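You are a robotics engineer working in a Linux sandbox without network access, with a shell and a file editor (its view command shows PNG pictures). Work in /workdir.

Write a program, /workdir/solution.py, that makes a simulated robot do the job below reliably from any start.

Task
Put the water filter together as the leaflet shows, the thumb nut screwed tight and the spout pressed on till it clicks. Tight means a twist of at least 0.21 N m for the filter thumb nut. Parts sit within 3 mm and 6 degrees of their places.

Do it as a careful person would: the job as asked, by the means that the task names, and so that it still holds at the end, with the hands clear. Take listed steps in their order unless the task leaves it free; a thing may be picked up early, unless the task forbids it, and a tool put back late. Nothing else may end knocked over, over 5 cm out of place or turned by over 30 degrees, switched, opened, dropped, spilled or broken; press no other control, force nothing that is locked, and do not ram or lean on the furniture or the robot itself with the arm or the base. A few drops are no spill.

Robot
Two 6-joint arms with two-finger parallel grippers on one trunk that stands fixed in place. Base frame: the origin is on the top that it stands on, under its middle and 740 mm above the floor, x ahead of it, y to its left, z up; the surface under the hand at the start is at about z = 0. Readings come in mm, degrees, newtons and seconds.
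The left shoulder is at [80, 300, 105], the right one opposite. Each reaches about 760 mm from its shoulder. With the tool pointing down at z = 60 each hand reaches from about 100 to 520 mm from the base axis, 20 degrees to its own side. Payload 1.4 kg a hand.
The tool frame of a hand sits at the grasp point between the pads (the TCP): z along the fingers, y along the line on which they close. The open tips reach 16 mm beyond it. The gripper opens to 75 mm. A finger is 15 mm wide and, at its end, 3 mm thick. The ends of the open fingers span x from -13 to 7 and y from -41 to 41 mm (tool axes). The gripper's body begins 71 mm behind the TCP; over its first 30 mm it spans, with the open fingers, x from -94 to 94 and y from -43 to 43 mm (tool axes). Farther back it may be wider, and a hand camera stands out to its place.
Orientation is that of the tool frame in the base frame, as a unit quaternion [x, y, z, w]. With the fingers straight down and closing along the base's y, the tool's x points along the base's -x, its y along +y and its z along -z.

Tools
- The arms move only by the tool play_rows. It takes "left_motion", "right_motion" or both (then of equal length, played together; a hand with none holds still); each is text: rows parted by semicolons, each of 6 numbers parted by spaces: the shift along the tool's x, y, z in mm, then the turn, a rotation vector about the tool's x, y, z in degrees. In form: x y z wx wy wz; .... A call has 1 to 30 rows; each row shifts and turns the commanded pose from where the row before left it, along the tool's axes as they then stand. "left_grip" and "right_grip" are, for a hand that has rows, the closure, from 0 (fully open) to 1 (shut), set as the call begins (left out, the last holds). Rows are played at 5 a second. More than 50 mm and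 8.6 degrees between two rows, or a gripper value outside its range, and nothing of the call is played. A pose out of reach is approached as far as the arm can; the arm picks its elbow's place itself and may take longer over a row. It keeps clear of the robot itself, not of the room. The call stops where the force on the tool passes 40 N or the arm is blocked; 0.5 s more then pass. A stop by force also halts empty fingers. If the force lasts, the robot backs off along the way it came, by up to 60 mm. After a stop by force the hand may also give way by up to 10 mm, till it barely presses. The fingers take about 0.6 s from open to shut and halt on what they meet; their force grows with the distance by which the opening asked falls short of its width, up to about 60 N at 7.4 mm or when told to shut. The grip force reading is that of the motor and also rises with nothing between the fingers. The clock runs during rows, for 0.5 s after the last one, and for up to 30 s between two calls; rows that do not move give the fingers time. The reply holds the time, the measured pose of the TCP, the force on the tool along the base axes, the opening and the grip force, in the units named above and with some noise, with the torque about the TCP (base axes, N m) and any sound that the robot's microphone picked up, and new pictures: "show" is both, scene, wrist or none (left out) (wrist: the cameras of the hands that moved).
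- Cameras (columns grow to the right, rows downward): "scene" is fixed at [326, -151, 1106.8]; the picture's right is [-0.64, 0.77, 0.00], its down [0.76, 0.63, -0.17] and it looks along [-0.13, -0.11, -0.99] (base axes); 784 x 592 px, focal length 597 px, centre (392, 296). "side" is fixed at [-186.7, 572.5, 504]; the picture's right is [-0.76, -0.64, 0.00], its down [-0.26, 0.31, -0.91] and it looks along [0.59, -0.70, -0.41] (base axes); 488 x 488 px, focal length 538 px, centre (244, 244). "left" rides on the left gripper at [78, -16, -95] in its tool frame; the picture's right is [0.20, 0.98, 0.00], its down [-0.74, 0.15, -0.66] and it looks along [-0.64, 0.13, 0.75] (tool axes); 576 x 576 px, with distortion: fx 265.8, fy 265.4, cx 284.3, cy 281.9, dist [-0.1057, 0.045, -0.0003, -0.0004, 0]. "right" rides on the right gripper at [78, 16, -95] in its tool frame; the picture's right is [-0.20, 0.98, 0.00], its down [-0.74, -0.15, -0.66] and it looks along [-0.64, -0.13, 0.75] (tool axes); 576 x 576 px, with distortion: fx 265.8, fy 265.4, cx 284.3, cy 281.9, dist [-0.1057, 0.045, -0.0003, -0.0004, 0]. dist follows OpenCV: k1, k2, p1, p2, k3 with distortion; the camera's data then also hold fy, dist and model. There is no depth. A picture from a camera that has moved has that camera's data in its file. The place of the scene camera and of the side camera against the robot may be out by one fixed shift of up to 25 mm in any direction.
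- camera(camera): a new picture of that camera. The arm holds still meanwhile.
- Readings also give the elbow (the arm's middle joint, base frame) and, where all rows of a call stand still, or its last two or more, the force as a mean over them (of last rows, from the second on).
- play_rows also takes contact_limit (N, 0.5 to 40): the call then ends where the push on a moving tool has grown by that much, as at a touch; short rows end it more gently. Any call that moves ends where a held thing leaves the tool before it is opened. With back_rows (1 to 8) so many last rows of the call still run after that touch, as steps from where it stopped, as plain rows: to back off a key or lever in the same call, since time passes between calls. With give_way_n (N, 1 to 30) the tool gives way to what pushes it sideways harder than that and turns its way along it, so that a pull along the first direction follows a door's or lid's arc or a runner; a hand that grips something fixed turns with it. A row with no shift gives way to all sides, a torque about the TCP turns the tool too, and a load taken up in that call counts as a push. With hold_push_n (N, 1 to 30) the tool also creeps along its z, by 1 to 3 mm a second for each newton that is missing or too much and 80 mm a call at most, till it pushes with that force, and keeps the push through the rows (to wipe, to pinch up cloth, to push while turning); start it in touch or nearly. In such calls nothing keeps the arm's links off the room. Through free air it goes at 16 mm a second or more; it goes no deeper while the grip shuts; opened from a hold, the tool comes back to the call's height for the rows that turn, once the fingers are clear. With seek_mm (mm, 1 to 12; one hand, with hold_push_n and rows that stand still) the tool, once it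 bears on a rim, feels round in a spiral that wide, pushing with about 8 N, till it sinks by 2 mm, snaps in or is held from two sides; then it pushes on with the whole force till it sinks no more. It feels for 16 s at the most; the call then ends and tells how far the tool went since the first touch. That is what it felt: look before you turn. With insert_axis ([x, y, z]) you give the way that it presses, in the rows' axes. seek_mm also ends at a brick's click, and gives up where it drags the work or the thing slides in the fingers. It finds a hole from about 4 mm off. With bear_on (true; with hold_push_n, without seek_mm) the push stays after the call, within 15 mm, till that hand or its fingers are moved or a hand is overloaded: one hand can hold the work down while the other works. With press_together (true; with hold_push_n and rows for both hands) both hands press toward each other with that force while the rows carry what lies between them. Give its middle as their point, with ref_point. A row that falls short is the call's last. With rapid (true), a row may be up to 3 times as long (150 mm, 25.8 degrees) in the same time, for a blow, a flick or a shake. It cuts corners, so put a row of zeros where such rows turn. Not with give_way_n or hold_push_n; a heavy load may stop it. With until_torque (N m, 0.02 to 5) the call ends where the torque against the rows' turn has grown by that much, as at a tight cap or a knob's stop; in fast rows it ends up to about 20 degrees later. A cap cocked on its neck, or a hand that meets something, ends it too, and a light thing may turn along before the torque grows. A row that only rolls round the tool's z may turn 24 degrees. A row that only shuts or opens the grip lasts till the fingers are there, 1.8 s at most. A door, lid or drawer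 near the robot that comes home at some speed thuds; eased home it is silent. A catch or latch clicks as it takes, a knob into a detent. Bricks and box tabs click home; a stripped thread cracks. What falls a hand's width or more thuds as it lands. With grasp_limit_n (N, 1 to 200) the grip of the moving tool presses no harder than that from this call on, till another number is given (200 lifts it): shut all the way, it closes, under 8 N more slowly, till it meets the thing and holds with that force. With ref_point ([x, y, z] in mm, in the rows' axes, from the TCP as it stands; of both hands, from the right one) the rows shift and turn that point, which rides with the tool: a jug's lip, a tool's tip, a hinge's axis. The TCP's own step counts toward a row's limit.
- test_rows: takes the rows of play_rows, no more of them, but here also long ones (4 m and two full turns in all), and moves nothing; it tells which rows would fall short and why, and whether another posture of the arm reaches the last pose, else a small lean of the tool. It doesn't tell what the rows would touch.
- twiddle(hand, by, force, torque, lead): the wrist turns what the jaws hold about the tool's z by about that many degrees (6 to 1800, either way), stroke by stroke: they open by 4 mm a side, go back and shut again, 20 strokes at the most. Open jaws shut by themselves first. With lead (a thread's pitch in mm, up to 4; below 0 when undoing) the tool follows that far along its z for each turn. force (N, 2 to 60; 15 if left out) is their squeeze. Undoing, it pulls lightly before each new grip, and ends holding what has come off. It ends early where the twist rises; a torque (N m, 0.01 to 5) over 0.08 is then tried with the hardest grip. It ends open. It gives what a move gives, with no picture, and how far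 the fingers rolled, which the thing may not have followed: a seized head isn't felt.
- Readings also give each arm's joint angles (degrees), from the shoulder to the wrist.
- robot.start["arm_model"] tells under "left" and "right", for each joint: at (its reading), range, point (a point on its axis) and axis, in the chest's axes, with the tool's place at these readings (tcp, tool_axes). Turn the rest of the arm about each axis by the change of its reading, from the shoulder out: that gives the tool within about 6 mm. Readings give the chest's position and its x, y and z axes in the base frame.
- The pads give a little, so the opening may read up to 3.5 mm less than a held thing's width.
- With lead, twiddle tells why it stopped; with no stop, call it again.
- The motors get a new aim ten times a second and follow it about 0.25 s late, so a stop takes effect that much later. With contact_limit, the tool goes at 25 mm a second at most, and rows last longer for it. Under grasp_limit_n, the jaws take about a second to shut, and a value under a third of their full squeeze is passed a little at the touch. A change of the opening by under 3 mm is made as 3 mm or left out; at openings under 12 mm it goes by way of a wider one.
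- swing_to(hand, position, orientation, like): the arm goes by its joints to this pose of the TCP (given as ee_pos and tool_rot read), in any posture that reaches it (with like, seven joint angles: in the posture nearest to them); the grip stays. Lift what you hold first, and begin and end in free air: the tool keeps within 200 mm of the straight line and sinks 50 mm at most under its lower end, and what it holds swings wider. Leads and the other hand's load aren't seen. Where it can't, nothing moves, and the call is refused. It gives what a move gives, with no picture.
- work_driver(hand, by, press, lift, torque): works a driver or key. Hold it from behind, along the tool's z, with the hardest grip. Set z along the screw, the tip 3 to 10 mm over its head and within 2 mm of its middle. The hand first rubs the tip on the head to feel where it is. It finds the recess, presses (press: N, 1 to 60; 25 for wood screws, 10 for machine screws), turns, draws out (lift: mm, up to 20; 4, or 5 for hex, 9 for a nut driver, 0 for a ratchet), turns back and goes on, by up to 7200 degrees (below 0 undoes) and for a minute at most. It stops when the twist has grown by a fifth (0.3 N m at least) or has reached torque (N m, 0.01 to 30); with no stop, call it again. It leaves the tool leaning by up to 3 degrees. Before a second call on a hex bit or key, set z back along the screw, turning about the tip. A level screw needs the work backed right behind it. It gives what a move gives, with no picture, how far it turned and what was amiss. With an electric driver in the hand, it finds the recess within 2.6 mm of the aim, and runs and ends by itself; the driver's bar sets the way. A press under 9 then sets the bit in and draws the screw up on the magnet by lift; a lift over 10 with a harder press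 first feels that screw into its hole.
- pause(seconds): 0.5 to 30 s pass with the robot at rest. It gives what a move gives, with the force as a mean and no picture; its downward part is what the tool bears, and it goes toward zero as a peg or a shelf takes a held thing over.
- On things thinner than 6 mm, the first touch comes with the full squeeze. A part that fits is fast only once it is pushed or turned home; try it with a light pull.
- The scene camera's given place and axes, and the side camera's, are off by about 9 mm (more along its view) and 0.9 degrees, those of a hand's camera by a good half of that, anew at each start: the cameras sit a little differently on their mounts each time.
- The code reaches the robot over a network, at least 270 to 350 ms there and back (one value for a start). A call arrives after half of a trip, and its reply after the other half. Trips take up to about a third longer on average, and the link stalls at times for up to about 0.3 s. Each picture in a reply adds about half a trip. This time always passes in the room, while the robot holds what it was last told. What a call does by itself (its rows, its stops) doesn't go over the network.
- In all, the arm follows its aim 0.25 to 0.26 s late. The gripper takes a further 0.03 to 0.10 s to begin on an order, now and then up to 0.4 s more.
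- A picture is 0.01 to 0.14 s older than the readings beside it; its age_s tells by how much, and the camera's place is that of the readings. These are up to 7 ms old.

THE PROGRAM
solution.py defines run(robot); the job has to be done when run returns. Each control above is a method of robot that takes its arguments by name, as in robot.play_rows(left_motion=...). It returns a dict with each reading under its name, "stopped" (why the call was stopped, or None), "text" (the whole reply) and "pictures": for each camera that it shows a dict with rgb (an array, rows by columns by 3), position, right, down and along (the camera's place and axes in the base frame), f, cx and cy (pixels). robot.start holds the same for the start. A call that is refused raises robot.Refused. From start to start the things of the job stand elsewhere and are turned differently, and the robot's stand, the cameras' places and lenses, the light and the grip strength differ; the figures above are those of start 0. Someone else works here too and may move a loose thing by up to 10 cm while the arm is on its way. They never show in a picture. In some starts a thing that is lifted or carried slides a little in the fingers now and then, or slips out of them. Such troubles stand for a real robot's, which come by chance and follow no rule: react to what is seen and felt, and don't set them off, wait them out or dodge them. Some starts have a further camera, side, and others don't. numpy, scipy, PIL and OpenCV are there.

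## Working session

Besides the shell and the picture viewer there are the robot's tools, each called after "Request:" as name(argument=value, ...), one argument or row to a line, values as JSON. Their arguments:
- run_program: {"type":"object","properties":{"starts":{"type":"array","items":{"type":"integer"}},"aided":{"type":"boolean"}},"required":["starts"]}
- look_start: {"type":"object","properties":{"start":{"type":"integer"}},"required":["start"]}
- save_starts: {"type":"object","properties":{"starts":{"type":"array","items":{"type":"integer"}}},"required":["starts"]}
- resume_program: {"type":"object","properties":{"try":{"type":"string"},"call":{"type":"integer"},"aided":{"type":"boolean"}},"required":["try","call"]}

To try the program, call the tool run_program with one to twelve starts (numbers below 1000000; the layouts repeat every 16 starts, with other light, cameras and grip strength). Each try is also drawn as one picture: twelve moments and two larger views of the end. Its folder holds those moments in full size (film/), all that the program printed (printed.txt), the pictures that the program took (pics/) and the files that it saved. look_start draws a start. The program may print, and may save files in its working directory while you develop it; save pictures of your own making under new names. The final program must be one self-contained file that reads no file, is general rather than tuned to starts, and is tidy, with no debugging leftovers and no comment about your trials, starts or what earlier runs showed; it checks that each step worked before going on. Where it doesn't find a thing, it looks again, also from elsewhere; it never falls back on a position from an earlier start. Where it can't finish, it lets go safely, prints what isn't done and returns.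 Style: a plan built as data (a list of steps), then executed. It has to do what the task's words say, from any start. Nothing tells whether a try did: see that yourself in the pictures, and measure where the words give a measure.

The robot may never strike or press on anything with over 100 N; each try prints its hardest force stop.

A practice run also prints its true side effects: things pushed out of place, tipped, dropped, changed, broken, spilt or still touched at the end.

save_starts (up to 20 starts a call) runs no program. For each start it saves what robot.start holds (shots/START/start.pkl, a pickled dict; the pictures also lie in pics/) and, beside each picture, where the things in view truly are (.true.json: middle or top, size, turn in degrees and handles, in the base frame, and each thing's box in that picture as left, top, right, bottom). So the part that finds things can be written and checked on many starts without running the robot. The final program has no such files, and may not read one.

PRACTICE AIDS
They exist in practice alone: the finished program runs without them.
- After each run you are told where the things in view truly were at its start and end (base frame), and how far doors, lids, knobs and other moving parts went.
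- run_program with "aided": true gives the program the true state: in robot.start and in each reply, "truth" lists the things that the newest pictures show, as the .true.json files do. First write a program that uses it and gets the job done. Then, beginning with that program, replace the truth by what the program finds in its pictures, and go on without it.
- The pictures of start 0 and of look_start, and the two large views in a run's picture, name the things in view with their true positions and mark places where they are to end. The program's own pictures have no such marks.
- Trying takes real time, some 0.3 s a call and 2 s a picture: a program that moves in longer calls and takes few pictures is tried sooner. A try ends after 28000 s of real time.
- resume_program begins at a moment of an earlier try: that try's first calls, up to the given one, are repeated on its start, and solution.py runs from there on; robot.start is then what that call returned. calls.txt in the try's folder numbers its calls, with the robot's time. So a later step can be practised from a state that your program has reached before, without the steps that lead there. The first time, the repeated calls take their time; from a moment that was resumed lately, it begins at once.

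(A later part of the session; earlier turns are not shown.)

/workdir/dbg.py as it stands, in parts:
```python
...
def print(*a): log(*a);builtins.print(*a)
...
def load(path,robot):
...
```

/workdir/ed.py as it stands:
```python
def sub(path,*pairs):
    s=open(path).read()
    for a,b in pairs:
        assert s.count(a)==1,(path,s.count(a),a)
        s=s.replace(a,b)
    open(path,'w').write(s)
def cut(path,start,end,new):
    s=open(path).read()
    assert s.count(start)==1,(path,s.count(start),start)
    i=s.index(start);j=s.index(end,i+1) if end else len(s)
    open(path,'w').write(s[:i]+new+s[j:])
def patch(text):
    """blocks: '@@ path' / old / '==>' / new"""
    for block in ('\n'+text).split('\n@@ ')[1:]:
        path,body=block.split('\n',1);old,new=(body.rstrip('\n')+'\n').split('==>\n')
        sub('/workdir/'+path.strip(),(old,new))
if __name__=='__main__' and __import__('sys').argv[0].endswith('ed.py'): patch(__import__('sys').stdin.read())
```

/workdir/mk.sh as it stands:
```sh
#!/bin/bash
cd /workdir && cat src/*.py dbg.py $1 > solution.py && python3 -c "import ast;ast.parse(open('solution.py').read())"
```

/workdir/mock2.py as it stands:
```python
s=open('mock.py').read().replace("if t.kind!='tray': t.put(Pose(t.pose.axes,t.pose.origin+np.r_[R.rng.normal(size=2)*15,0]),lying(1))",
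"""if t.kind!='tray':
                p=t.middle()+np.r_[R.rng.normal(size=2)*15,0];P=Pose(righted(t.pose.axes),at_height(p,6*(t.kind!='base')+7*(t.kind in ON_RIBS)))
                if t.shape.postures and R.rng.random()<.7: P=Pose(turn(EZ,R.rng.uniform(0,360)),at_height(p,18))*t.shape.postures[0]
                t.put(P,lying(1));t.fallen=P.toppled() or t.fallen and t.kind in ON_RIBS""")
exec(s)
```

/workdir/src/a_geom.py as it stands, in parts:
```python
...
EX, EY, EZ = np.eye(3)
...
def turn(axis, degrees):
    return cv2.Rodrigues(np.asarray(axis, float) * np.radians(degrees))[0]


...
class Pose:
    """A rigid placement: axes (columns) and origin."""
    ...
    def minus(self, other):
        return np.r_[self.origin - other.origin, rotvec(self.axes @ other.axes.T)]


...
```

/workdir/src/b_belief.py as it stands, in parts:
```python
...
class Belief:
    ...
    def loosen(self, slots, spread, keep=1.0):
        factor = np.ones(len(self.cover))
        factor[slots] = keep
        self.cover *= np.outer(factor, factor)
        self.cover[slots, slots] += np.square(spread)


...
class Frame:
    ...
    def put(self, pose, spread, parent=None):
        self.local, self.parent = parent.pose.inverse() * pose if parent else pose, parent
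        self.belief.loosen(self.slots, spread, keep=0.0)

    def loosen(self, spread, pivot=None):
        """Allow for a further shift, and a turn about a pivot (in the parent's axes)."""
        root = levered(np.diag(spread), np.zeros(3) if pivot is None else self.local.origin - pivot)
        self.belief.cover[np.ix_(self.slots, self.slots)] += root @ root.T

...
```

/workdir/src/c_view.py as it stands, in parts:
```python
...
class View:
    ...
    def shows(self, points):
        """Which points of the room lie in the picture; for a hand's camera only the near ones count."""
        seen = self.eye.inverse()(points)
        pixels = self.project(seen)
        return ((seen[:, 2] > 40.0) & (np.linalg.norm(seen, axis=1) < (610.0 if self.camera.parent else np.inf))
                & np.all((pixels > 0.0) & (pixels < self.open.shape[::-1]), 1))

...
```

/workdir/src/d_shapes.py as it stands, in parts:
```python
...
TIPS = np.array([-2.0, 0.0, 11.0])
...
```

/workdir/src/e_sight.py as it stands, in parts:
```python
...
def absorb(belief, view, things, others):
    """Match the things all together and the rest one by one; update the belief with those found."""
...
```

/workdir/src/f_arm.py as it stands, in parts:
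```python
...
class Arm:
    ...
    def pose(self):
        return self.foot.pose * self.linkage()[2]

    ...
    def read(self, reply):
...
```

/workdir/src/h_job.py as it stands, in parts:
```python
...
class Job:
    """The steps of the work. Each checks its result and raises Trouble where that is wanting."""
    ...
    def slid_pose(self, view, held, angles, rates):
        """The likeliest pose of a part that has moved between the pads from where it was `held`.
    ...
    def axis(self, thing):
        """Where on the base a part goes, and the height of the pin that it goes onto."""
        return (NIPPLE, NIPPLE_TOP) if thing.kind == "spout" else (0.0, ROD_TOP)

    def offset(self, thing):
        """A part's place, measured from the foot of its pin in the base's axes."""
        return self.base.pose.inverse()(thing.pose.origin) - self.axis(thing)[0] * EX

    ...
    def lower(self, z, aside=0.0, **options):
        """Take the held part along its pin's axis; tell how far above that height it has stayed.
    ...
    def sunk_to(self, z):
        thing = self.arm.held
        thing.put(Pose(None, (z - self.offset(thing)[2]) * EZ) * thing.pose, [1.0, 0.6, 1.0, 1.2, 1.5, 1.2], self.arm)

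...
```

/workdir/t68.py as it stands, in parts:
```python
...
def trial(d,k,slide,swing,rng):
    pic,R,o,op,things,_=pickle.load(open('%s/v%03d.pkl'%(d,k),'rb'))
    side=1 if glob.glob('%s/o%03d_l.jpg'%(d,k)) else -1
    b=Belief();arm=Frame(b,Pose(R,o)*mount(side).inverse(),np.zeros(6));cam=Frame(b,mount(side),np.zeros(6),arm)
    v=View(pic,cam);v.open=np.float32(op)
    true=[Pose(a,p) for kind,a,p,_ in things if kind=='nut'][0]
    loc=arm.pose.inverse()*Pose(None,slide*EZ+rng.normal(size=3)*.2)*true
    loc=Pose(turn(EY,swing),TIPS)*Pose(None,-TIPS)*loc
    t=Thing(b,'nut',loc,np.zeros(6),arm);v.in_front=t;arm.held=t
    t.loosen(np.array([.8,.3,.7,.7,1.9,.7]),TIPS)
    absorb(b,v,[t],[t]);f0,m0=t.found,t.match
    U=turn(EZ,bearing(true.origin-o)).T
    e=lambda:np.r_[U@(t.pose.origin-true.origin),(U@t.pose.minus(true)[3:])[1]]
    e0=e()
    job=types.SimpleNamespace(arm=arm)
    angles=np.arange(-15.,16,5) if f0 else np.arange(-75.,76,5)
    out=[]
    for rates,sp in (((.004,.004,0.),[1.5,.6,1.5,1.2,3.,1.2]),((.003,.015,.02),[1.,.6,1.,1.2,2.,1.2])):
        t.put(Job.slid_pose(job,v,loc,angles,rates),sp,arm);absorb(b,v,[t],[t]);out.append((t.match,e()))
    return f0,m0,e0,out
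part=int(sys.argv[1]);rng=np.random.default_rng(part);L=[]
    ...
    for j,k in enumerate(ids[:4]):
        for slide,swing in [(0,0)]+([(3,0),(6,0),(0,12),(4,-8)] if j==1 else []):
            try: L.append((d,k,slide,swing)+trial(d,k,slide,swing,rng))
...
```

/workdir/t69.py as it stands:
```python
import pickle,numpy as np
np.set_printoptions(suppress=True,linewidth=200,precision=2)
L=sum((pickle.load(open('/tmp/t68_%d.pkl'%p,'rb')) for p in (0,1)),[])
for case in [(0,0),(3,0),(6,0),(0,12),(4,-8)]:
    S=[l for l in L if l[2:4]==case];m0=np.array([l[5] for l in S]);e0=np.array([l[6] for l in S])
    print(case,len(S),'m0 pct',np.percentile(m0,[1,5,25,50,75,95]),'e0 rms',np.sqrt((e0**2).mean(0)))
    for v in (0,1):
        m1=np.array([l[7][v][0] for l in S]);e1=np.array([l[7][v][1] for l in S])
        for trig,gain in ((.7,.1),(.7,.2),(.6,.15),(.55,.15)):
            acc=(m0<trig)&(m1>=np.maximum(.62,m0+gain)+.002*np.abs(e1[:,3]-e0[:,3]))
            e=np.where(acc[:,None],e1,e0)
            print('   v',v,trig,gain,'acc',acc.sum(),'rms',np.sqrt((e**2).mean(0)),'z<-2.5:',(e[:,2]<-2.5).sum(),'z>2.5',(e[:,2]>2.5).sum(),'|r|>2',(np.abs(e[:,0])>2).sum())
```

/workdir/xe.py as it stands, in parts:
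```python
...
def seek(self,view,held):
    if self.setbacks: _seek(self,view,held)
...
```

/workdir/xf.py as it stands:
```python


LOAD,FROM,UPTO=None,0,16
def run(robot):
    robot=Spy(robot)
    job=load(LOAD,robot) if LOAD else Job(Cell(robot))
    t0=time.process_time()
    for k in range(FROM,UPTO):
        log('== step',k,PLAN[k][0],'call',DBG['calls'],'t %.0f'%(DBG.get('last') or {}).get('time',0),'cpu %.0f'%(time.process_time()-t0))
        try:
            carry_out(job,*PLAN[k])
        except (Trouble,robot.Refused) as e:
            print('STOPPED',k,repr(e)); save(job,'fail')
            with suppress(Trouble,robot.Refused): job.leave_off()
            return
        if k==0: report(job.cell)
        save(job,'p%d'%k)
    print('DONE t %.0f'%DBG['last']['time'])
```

```bash
cd /workdir && python3 - <<'EOF'
s=open('t68.py').read()
a=s.index("    for rates,sp in");b=s.index("    return f0,m0,e0,out")
s=s[:a]+'''    vv=copy(v);vv.open=np.ones_like(v.open);vv.maps={}
    for view,rates in ((v,(.004,.004,0.)),(v,(.003,.012,0.01)),(vv,(.004,.004,0.)),(vv,(.003,.012,0.01))):
        t.put(Job.slid_pose(job,view,loc,angles,rates),[1.5,.6,1.5,1.2,3.,1.2],arm);absorb(b,v,[t],[t]);out.append((t.match,e()))
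'''+s[b:]
s=s.replace("[(3,0),(6,0),(0,12),(4,-8)] if j==1","[(3,0),(6,0),(9,0),(0,12),(4,-8)] if j<3")
s=s.replace("*true\n","*true*Pose(turn(EZ,rng.uniform(0,360)))\n",1).replace("(U@t.pose.minus(true)[3:])[1]","np.degrees((U@(t.pose.axes[:,2]-true.axes[:,2]))[0])")
open('t73.py','w').write(s)
s=open('t69.py').read().replace("for v in (0,1)","for v in range(4)").replace("((.7,.1),(.7,.2),(.6,.15),(.55,.15))","((.7,.1),(.6,.1))").replace("(6,0),","(6,0),(9,0),")
open('t74.py','w').write(s)
EOF
(OMP_NUM_THREADS=1 timeout 560 python3 t73.py 0 & OMP_NUM_THREADS=1 timeout 560 python3 t73.py 1; wait); python3 t74.py
```

```text
266
266
(0, 0) 112 m0 pct [0.62 0.68 0.74 0.77 0.81 0.9 ] e0 rms [0.2  0.07 0.11 0.18]
   v 0 0.7 0.1 acc 0 rms [0.2  0.07 0.11 0.18] z<-2.5: 0 z>2.5 0 |r|>2 0
   v 0 0.6 0.1 acc 0 rms [0.2  0.07 0.11 0.18] z<-2.5: 0 z>2.5 0 |r|>2 0
   v 1 0.7 0.1 acc 0 rms [0.2  0.07 0.11 0.18] z<-2.5: 0 z>2.5 0 |r|>2 0
   v 1 0.6 0.1 acc 0 rms [0.2  0.07 0.11 0.18] z<-2.5: 0 z>2.5 0 |r|>2 0
   v 2 0.7 0.1 acc 0 rms [0.2  0.07 0.11 0.18] z<-2.5: 0 z>2.5 0 |r|>2 0
   v 2 0.6 0.1 acc 0 rms [0.2  0.07 0.11 0.18] z<-2.5: 0 z>2.5 0 |r|>2 0
   v 3 0.7 0.1 acc 0 rms [0.2  0.07 0.11 0.18] z<-2.5: 0 z>2.5 0 |r|>2 0
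   v 3 0.6 0.1 acc 0 rms [0.2  0.07 0.11 0.18] z<-2.5: 0 z>2.5 0 |r|>2 0
(3, 0) 84 m0 pct [0.58 0.61 0.71 0.77 0.81 0.9 ] e0 rms [1.29 0.18 0.92 0.47]
   v 0 0.7 0.1 acc 2 rms [1.29 0.18 0.9  0.43] z<-2.5: 0 z>2.5 0 |r|>2 0
   v 0 0.6 0.1 acc 2 rms [1.29 0.18 0.9  0.43] z<-2.5: 0 z>2.5 0 |r|>2 0
   v 1 0.7 0.1 acc 2 rms [1.29 0.18 0.9  0.44] z<-2.5: 0 z>2.5 0 |r|>2 0
   v 1 0.6 0.1 acc 2 rms [1.29 0.18 0.9  0.44] z<-2.5: 0 z>2.5 0 |r|>2 0
   v 2 0.7 0.1 acc 2 rms [1.28 0.18 0.9  0.43] z<-2.5: 0 z>2.5 0 |r|>2 0
   v 2 0.6 0.1 acc 2 rms [1.28 0.18 0.9  0.43] z<-2.5: 0 z>2.5 0 |r|>2 0
   v 3 0.7 0.1 acc 2 rms [1.28 0.18 0.89 0.43] z<-2.5: 0 z>2.5 0 |r|>2 0
   v 3 0.6 0.1 acc 2 rms [1.28 0.18 0.89 0.43] z<-2.5: 0 z>2.5 0 |r|>2 0
(6, 0) 84 m0 pct [0.32 0.36 0.45 0.55 0.64 0.71] e0 rms [2.36 0.35 3.49 2.39]
   v 0 0.7 0.1 acc 57 rms [1.81 0.25 1.99 0.87] z<-2.5: 1 z>2.5 10 |r|>2 28
   v 0 0.6 0.1 acc 41 rms [2.14 0.29 2.29 1.32] z<-2.5: 1 z>2.5 16 |r|>2 41
   v 1 0.7 0.1 acc 62 rms [1.58 0.23 1.87 0.7 ] z<-2.5: 1 z>2.5 7 |r|>2 21
   v 1 0.6 0.1 acc 43 rms [2.02 0.29 2.23 1.27] z<-2.5: 1 z>2.5 15 |r|>2 37
   v 2 0.7 0.1 acc 63 rms [1.76 0.23 1.85 1.52] z<-2.5: 0 z>2.5 6 |r|>2 19
   v 2 0.6 0.1 acc 45 rms [2.14 0.28 2.21 1.85] z<-2.5: 0 z>2.5 14 |r|>2 34
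   v 3 0.7 0.1 acc 63 rms [1.38 0.2  1.75 0.41] z<-2.5: 0 z>2.5 5 |r|>2 17
   v 3 0.6 0.1 acc 45 rms [1.84 0.26 2.13 1.13] z<-2.5: 0 z>2.5 13 |r|>2 32
(9, 0) 84 m0 pct [0.15 0.24 0.29 0.35 0.41 0.49] e0 rms [0.51 0.2  9.18 1.01]
   v 0 0.7 0.1 acc 53 rms [1.49 0.15 5.8  2.54] z<-2.5: 0 z>2.5 32 |r|>2 8
   v 0 0.6 0.1 acc 52 rms [1.5  0.16 5.95 2.54] z<-2.5: 0 z>2.5 33 |r|>2 8
   v 1 0.7 0.1 acc 66 rms [0.77 0.11 4.17 0.29] z<-2.5: 0 z>2.5 18 |r|>2 3
   v 1 0.6 0.1 acc 65 rms [0.78 0.11 4.37 0.34] z<-2.5: 0 z>2.5 19 |r|>2 3
   v 2 0.7 0.1 acc 52 rms [1.42 0.19 5.85 3.38] z<-2.5: 0 z>2.5 34 |r|>2 5
   v 2 0.6 0.1 acc 51 rms [1.43 0.19 5.99 3.38] z<-2.5: 0 z>2.5 35 |r|>2 5
   v 3 0.7 0.1 acc 67 rms [1.23 0.2  4.5  5.93] z<-2.5: 0 z>2.5 19 |r|>2 2
   v 3 0.6 0.1 acc 66 rms [1.24 0.2  4.69 5.94] z<-2.5: 0 z>2.5 20 |r|>2 2
(0, 12) 84 m0 pct [0.31 0.35 0.41 0.45 0.5  0.61] e0 rms [ 2.42  0.4   0.95 10.13]
   v 0 0.7 0.1 acc 49 rms [2.25 0.3  1.08 7.54] z<-2.5: 2 z>2.5 1 |r|>2 28
   v 0 0.6 0.1 acc 44 rms [2.3  0.31 1.1  7.72] z<-2.5: 2 z>2.5 1 |r|>2 30
   v 1 0.7 0.1 acc 52 rms [1.65 0.26 0.68 7.11] z<-2.5: 0 z>2.5 0 |r|>2 21
   v 1 0.6 0.1 acc 47 rms [1.71 0.27 0.7  7.29] z<-2.5: 0 z>2.5 0 |r|>2 23
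   v 2 0.7 0.1 acc 58 rms [1.91 0.33 0.63 7.81] z<-2.5: 0 z>2.5 0 |r|>2 18
   v 2 0.6 0.1 acc 54 rms [1.97 0.33 0.66 7.97] z<-2.5: 0 z>2.5 0 |r|>2 20
   v 3 0.7 0.1 acc 57 rms [1.9  0.34 0.6  7.92] z<-2.5: 0 z>2.5 0 |r|>2 19
   v 3 0.6 0.1 acc 53 rms [1.95 0.34 0.63 8.07] z<-2.5: 0 z>2.5 0 |r|>2 21
(4, -8) 84 m0 pct [0.26 0.35 0.44 0.51 0.61 0.69] e0 rms [0.8  0.21 2.59 5.95]
   v 0 0.7 0.1 acc 53 rms [1.25 0.15 1.69 3.41] z<-2.5: 0 z>2.5 12 |r|>2 8
   v 0 0.6 0.1 acc 42 rms [1.2  0.16 1.84 3.66] z<-2.5: 0 z>2.5 14 |r|>2 6
   v 1 0.7 0.1 acc 55 rms [1.05 0.13 1.6  3.32] z<-2.5: 0 z>2.5 11 |r|>2 5
   v 1 0.6 0.1 acc 44 rms [1.01 0.14 1.76 3.58] z<-2.5: 0 z>2.5 13 |r|>2 4
   v 2 0.7 0.1 acc 67 rms [1.13 0.13 1.28 2.33] z<-2.5: 0 z>2.5 6 |r|>2 7
   v 2 0.6 0.1 acc 55 rms [1.09 0.14 1.49 2.69] z<-2.5: 0 z>2.5 8 |r|>2 6
   v 3 0.7 0.1 acc 69 rms [1.   0.12 1.13 2.25] z<-2.5: 0 z>2.5 5 |r|>2 6
   v 3 0.6 0.1 acc 56 rms [0.99 0.13 1.38 2.62] z<-2.5: 0 z>2.5 7 |r|>2 5
```

```bash
cd /workdir && python3 - <<'EOF'
s=open('t73.py').read()
a=s.index("    vv=copy(v)");b=s.index("    return f0,m0,e0,out")
s=s[:a]+'''    def seek(held):
        if t.found and t.match>=.6: return
        bf,cv,f,m=t.local,b.cover.copy(),t.found,t.match
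        t.put(Job.slid_pose(job,v,held,np.arange(-15.,16,5) if f else np.arange(-75.,76,5),(.004,.004,0.)),[1.5,.6,1.5,1.2,3.,1.2],arm);absorb(b,v,[t],[t])
        if t.match<max(.62,m+.1)+.002*np.linalg.norm(t.local.minus(bf)[3:]): t.local,b.cover,t.found,t.match=bf,cv,f,m
    seek(loc);out.append((t.match,e()));st=(t.local,b.cover.copy())
    for sp in ([1.,.6,1.,1.2,1.5,1.2],[2.,.6,.4,1.2,2.,1.2],[2.,.6,.4,1.2,5.,1.2],[3.,.6,.2,1.2,8.,1.2]):
        t.local,b.cover=st[0],st[1].copy();miss=e()[2]+rng.normal()*.4
        if abs(miss)>1.5: t.put(Pose(None,-miss*EZ)*t.pose,sp,arm)
        h=t.local;t.loosen(np.array([.5,.2,.5,.4,1.5,.4]),TIPS);absorb(b,v,[t],[t]);seek(h);out.append((t.match,e()))
'''+s[b:]
s=s.replace("(4,-8)]","(4,-8),(-3.5,4.6),(-3.5,-4.6)]")
open('t75.py','w').write(s)
EOF
(OMP_NUM_THREADS=1 timeout 560 python3 t75.py 0 & OMP_NUM_THREADS=1 timeout 560 python3 t75.py 1; wait); python3 - <<'EOF'
import pickle,numpy as np
np.set_printoptions(suppress=True,linewidth=200,precision=2)
L=sum((pickle.load(open('/tmp/t68_%d.pkl'%p,'rb')) for p in (0,1)),[])
for case in sorted({l[2:4] for l in L}):
    S=[l for l in L if l[2:4]==case];print(case,len(S))
    for v in range(5):
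        e=np.array([l[7][v][1] for l in S])
        print('   v',v,'rms',np.sqrt((e**2).mean(0)),'z<-1.9:',(e[:,2]<-1.9).sum(),'z>1.3',(e[:,2]>1.3).sum(),'|r|>2',(np.abs(e[:,0])>2).sum(),'|r|>4.5',(np.abs(e[:,0])>4.5).sum())
EOF
```

```text
350
350
(-3.5, -4.6) 84
   v 0 rms [2.62 0.22 1.58 4.68] z<-1.9: 10 z>1.3 0 |r|>2 74 |r|>4.5 0
   v 1 rms [1.87 0.11 1.03 2.92] z<-1.9: 0 z>1.3 0 |r|>2 28 |r|>4.5 0
   v 2 rms [1.59 0.1  0.89 2.5 ] z<-1.9: 1 z>1.3 0 |r|>2 22 |r|>4.5 0
   v 3 rms [1.48 0.09 0.83 2.37] z<-1.9: 0 z>1.3 0 |r|>2 19 |r|>4.5 0
   v 4 rms [1.56 0.1  0.88 2.54] z<-1.9: 0 z>1.3 0 |r|>2 24 |r|>4.5 0
(-3.5, 4.6) 84
   v 0 rms [1.07 0.13 1.34 1.84] z<-1.9: 6 z>1.3 0 |r|>2 1 |r|>4.5 0
   v 1 rms [0.89 0.07 0.54 0.33] z<-1.9: 0 z>1.3 0 |r|>2 0 |r|>4.5 0
   v 2 rms [0.89 0.09 0.59 0.42] z<-1.9: 0 z>1.3 0 |r|>2 0 |r|>4.5 0
   v 3 rms [0.87 0.09 0.6  0.67] z<-1.9: 1 z>1.3 0 |r|>2 1 |r|>4.5 0
   v 4 rms [0.84 0.07 0.52 0.28] z<-1.9: 0 z>1.3 0 |r|>2 0 |r|>4.5 0
(0, 0) 112
   v 0 rms [0.18 0.07 0.11 0.16] z<-1.9: 0 z>1.3 0 |r|>2 0 |r|>4.5 0
   v 1 rms [0.24 0.06 0.13 0.2 ] z<-1.9: 0 z>1.3 0 |r|>2 0 |r|>4.5 0
   v 2 rms [0.24 0.06 0.13 0.2 ] z<-1.9: 0 z>1.3 0 |r|>2 0 |r|>4.5 0
   v 3 rms [0.24 0.06 0.13 0.2 ] z<-1.9: 0 z>1.3 0 |r|>2 0 |r|>4.5 0
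   v 4 rms [0.24 0.06 0.13 0.2 ] z<-1.9: 0 z>1.3 0 |r|>2 0 |r|>4.5 0
(0, 12) 84
   v 0 rms [2.14 0.33 0.9  7.68] z<-1.9: 1 z>1.3 4 |r|>2 24 |r|>4.5 2
   v 1 rms [1.62 0.29 0.61 6.34] z<-1.9: 0 z>1.3 1 |r|>2 9 |r|>4.5 1
   v 2 rms [1.61 0.29 0.66 6.22] z<-1.9: 1 z>1.3 0 |r|>2 8 |r|>4.5 2
   v 3 rms [1.5  0.29 0.54 6.02] z<-1.9: 0 z>1.3 0 |r|>2 6 |r|>4.5 1
   v 4 rms [1.5  0.28 0.55 5.98] z<-1.9: 0 z>1.3 1 |r|>2 6 |r|>4.5 1
(3, 0) 84
   v 0 rms [1.32 0.19 0.95 0.54] z<-1.9: 0 z>1.3 4 |r|>2 0 |r|>4.5 0
   v 1 rms [1.09 0.14 0.65 0.38] z<-1.9: 0 z>1.3 0 |r|>2 1 |r|>4.5 0
   v 2 rms [1.07 0.15 0.64 0.39] z<-1.9: 0 z>1.3 0 |r|>2 1 |r|>4.5 0
   v 3 rms [1.1  0.15 0.65 0.37] z<-1.9: 0 z>1.3 0 |r|>2 1 |r|>4.5 0
   v 4 rms [1.07 0.14 0.64 0.37] z<-1.9: 0 z>1.3 0 |r|>2 1 |r|>4.5 0
(4, -8) 84
   v 0 rms [1.48 0.17 1.85 3.74] z<-1.9: 3 z>1.3 36 |r|>2 12 |r|>4.5 1
   v 1 rms [1.08 0.11 0.62 1.75] z<-1.9: 0 z>1.3 0 |r|>2 6 |r|>4.5 0
   v 2 rms [0.95 0.11 0.54 1.34] z<-1.9: 0 z>1.3 1 |r|>2 2 |r|>4.5 0
   v 3 rms [0.84 0.09 0.49 0.39] z<-1.9: 0 z>1.3 0 |r|>2 2 |r|>4.5 0
   v 4 rms [0.85 0.1  0.49 0.35] z<-1.9: 0 z>1.3 1 |r|>2 3 |r|>4.5 0
(6, 0) 84
   v 0 rms [2.34 0.32 2.91 5.97] z<-1.9: 2 z>1.3 48 |r|>2 39 |r|>4.5 2
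   v 1 rms [1.86 0.16 0.81 5.69] z<-1.9: 0 z>1.3 4 |r|>2 9 |r|>4.5 1
   v 2 rms [1.54 0.19 0.99 5.84] z<-1.9: 0 z>1.3 3 |r|>2 7 |r|>4.5 1
   v 3 rms [1.9  0.19 0.7  5.35] z<-1.9: 0 z>1.3 7 |r|>2 9 |r|>4.5 1
   v 4 rms [1.74 0.12 0.56 5.21] z<-1.9: 0 z>1.3 1 |r|>2 5 |r|>4.5 1
(9, 0) 84
   v 0 rms [1.53 0.16 5.85 2.52] z<-1.9: 0 z>1.3 34 |r|>2 9 |r|>4.5 1
   v 1 rms [1.37 0.08 0.36 2.51] z<-1.9: 0 z>1.3 0 |r|>2 2 |r|>4.5 1
   v 2 rms [1.32 0.08 0.36 2.32] z<-1.9: 0 z>1.3 0 |r|>2 1 |r|>4.5 1
   v 3 rms [1.32 0.1  0.4  2.34] z<-1.9: 0 z>1.3 1 |r|>2 2 |r|>4.5 1
   v 4 rms [2.62 0.16 0.58 3.05] z<-1.9: 0 z>1.3 1 |r|>2 1 |r|>4.5 1
```

```bash
cd /workdir && python3 ed.py <<'EOF'
@@ src/h_job.py
        if not thing.found or thing.match < 0.7:
==>
        if not thing.found or thing.match < (0.6 if thing.kind == "nut" else 0.7):
@@ src/h_job.py
    def enter(self, z, slack):
        """Centre the held part over its pin, lower it to a height, and see that it has gone on.

        A spout that hardly shows first feels for the edge of its nipple, so as not to be pressed on unawares.
        """
        arm, thing, top = self.arm, self.arm.held, self.axis(self.arm.held)[1]
        if thing.kind == "spout" and thing.match < 0.6:
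            for height in np.arange(15.0, -2.0, -4.0):
                self.lower(top + height, 5.0 * self.base.pose.axes[:, 0], free=0.0)
        self.lower(top + 8.0)
==>
    def feel_pin(self):
        """Rest the held part on its pin's tip, beside its bore, where pictures tell too roughly how low it hangs.

        That is so for the nut, which goes on by a few millimetres only, and for a spout that hardly shows.
        """
        arm, thing, top = self.arm, self.arm.held, self.axis(self.arm.held)[1]
        if thing.kind == "spout" and thing.match < 0.6:
            for height in np.arange(15.0, -2.0, -4.0):
                self.lower(top + height, 5.0 * self.base.pose.axes[:, 0], free=0.0)
        elif thing.kind == "nut":
            for height in (10.0, -6.0):
                self.lower(top + height, 5.0 * arm.pose.axes[:, 1], free=0.0)
            if abs(self.offset(thing)[2] - top) > 1.5:
                self.sunk_to(top)

    def enter(self, z, slack):
        """Centre the held part over its pin, lower it to a height, and see that it has gone on."""
        arm, thing, top = self.arm, self.arm.held, self.axis(self.arm.held)[1]
        self.feel_pin()
        self.lower(top + 8.0)
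@@ src/h_job.py
SLACKS = {"sleeve": 4.0, "lid": 4.0, "nut": 3.4, "spout": 4.0}
==>
SLACKS = {"sleeve": 4.0, "lid": 4.0, "nut": 3.8, "spout": 4.0}
EOF
./mk.sh xf.py; OMP_NUM_THREADS=1 timeout 550 python3 mock2.py 031_start35/p0 1 0.05 3 4 2>&1 | tail -20
```

```text
fit the carbon cartridge: the right arm was stopped (force)
fit the carbon cartridge: the carbon cartridge does not show where it was
fit the second strainer disc: the left arm was stopped (force)
fit the lid: the left arm was stopped (force)
The thumb nut is tight: 0.35 N m.
press the spout on: the fingers did not get the spout
3 DONE 427 20s
fit the carbon cartridge: the right arm was stopped (force)
fit the second strainer disc: the left arm was stopped (held thing left)
fit the resin cartridge: the resin cartridge does not show where it was
fit the mineral cartridge: the left arm was stopped (held thing left)
set the thumb nut on the rod: the left arm was stopped (held thing left)
set the thumb nut on the rod: the left arm was stopped (force)
run the thumb nut down: the left arm was stopped (force)
screw the thumb nut tight: the nut has left the fingers
The thumb nut is tight: 0.35 N m.
set the spout on its nipple: the left arm was stopped (held thing left)
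set the spout on its nipple: the left arm was stopped (held thing left)
press the spout on: the fingers did not get the spout
4 DONE 494 24s
```

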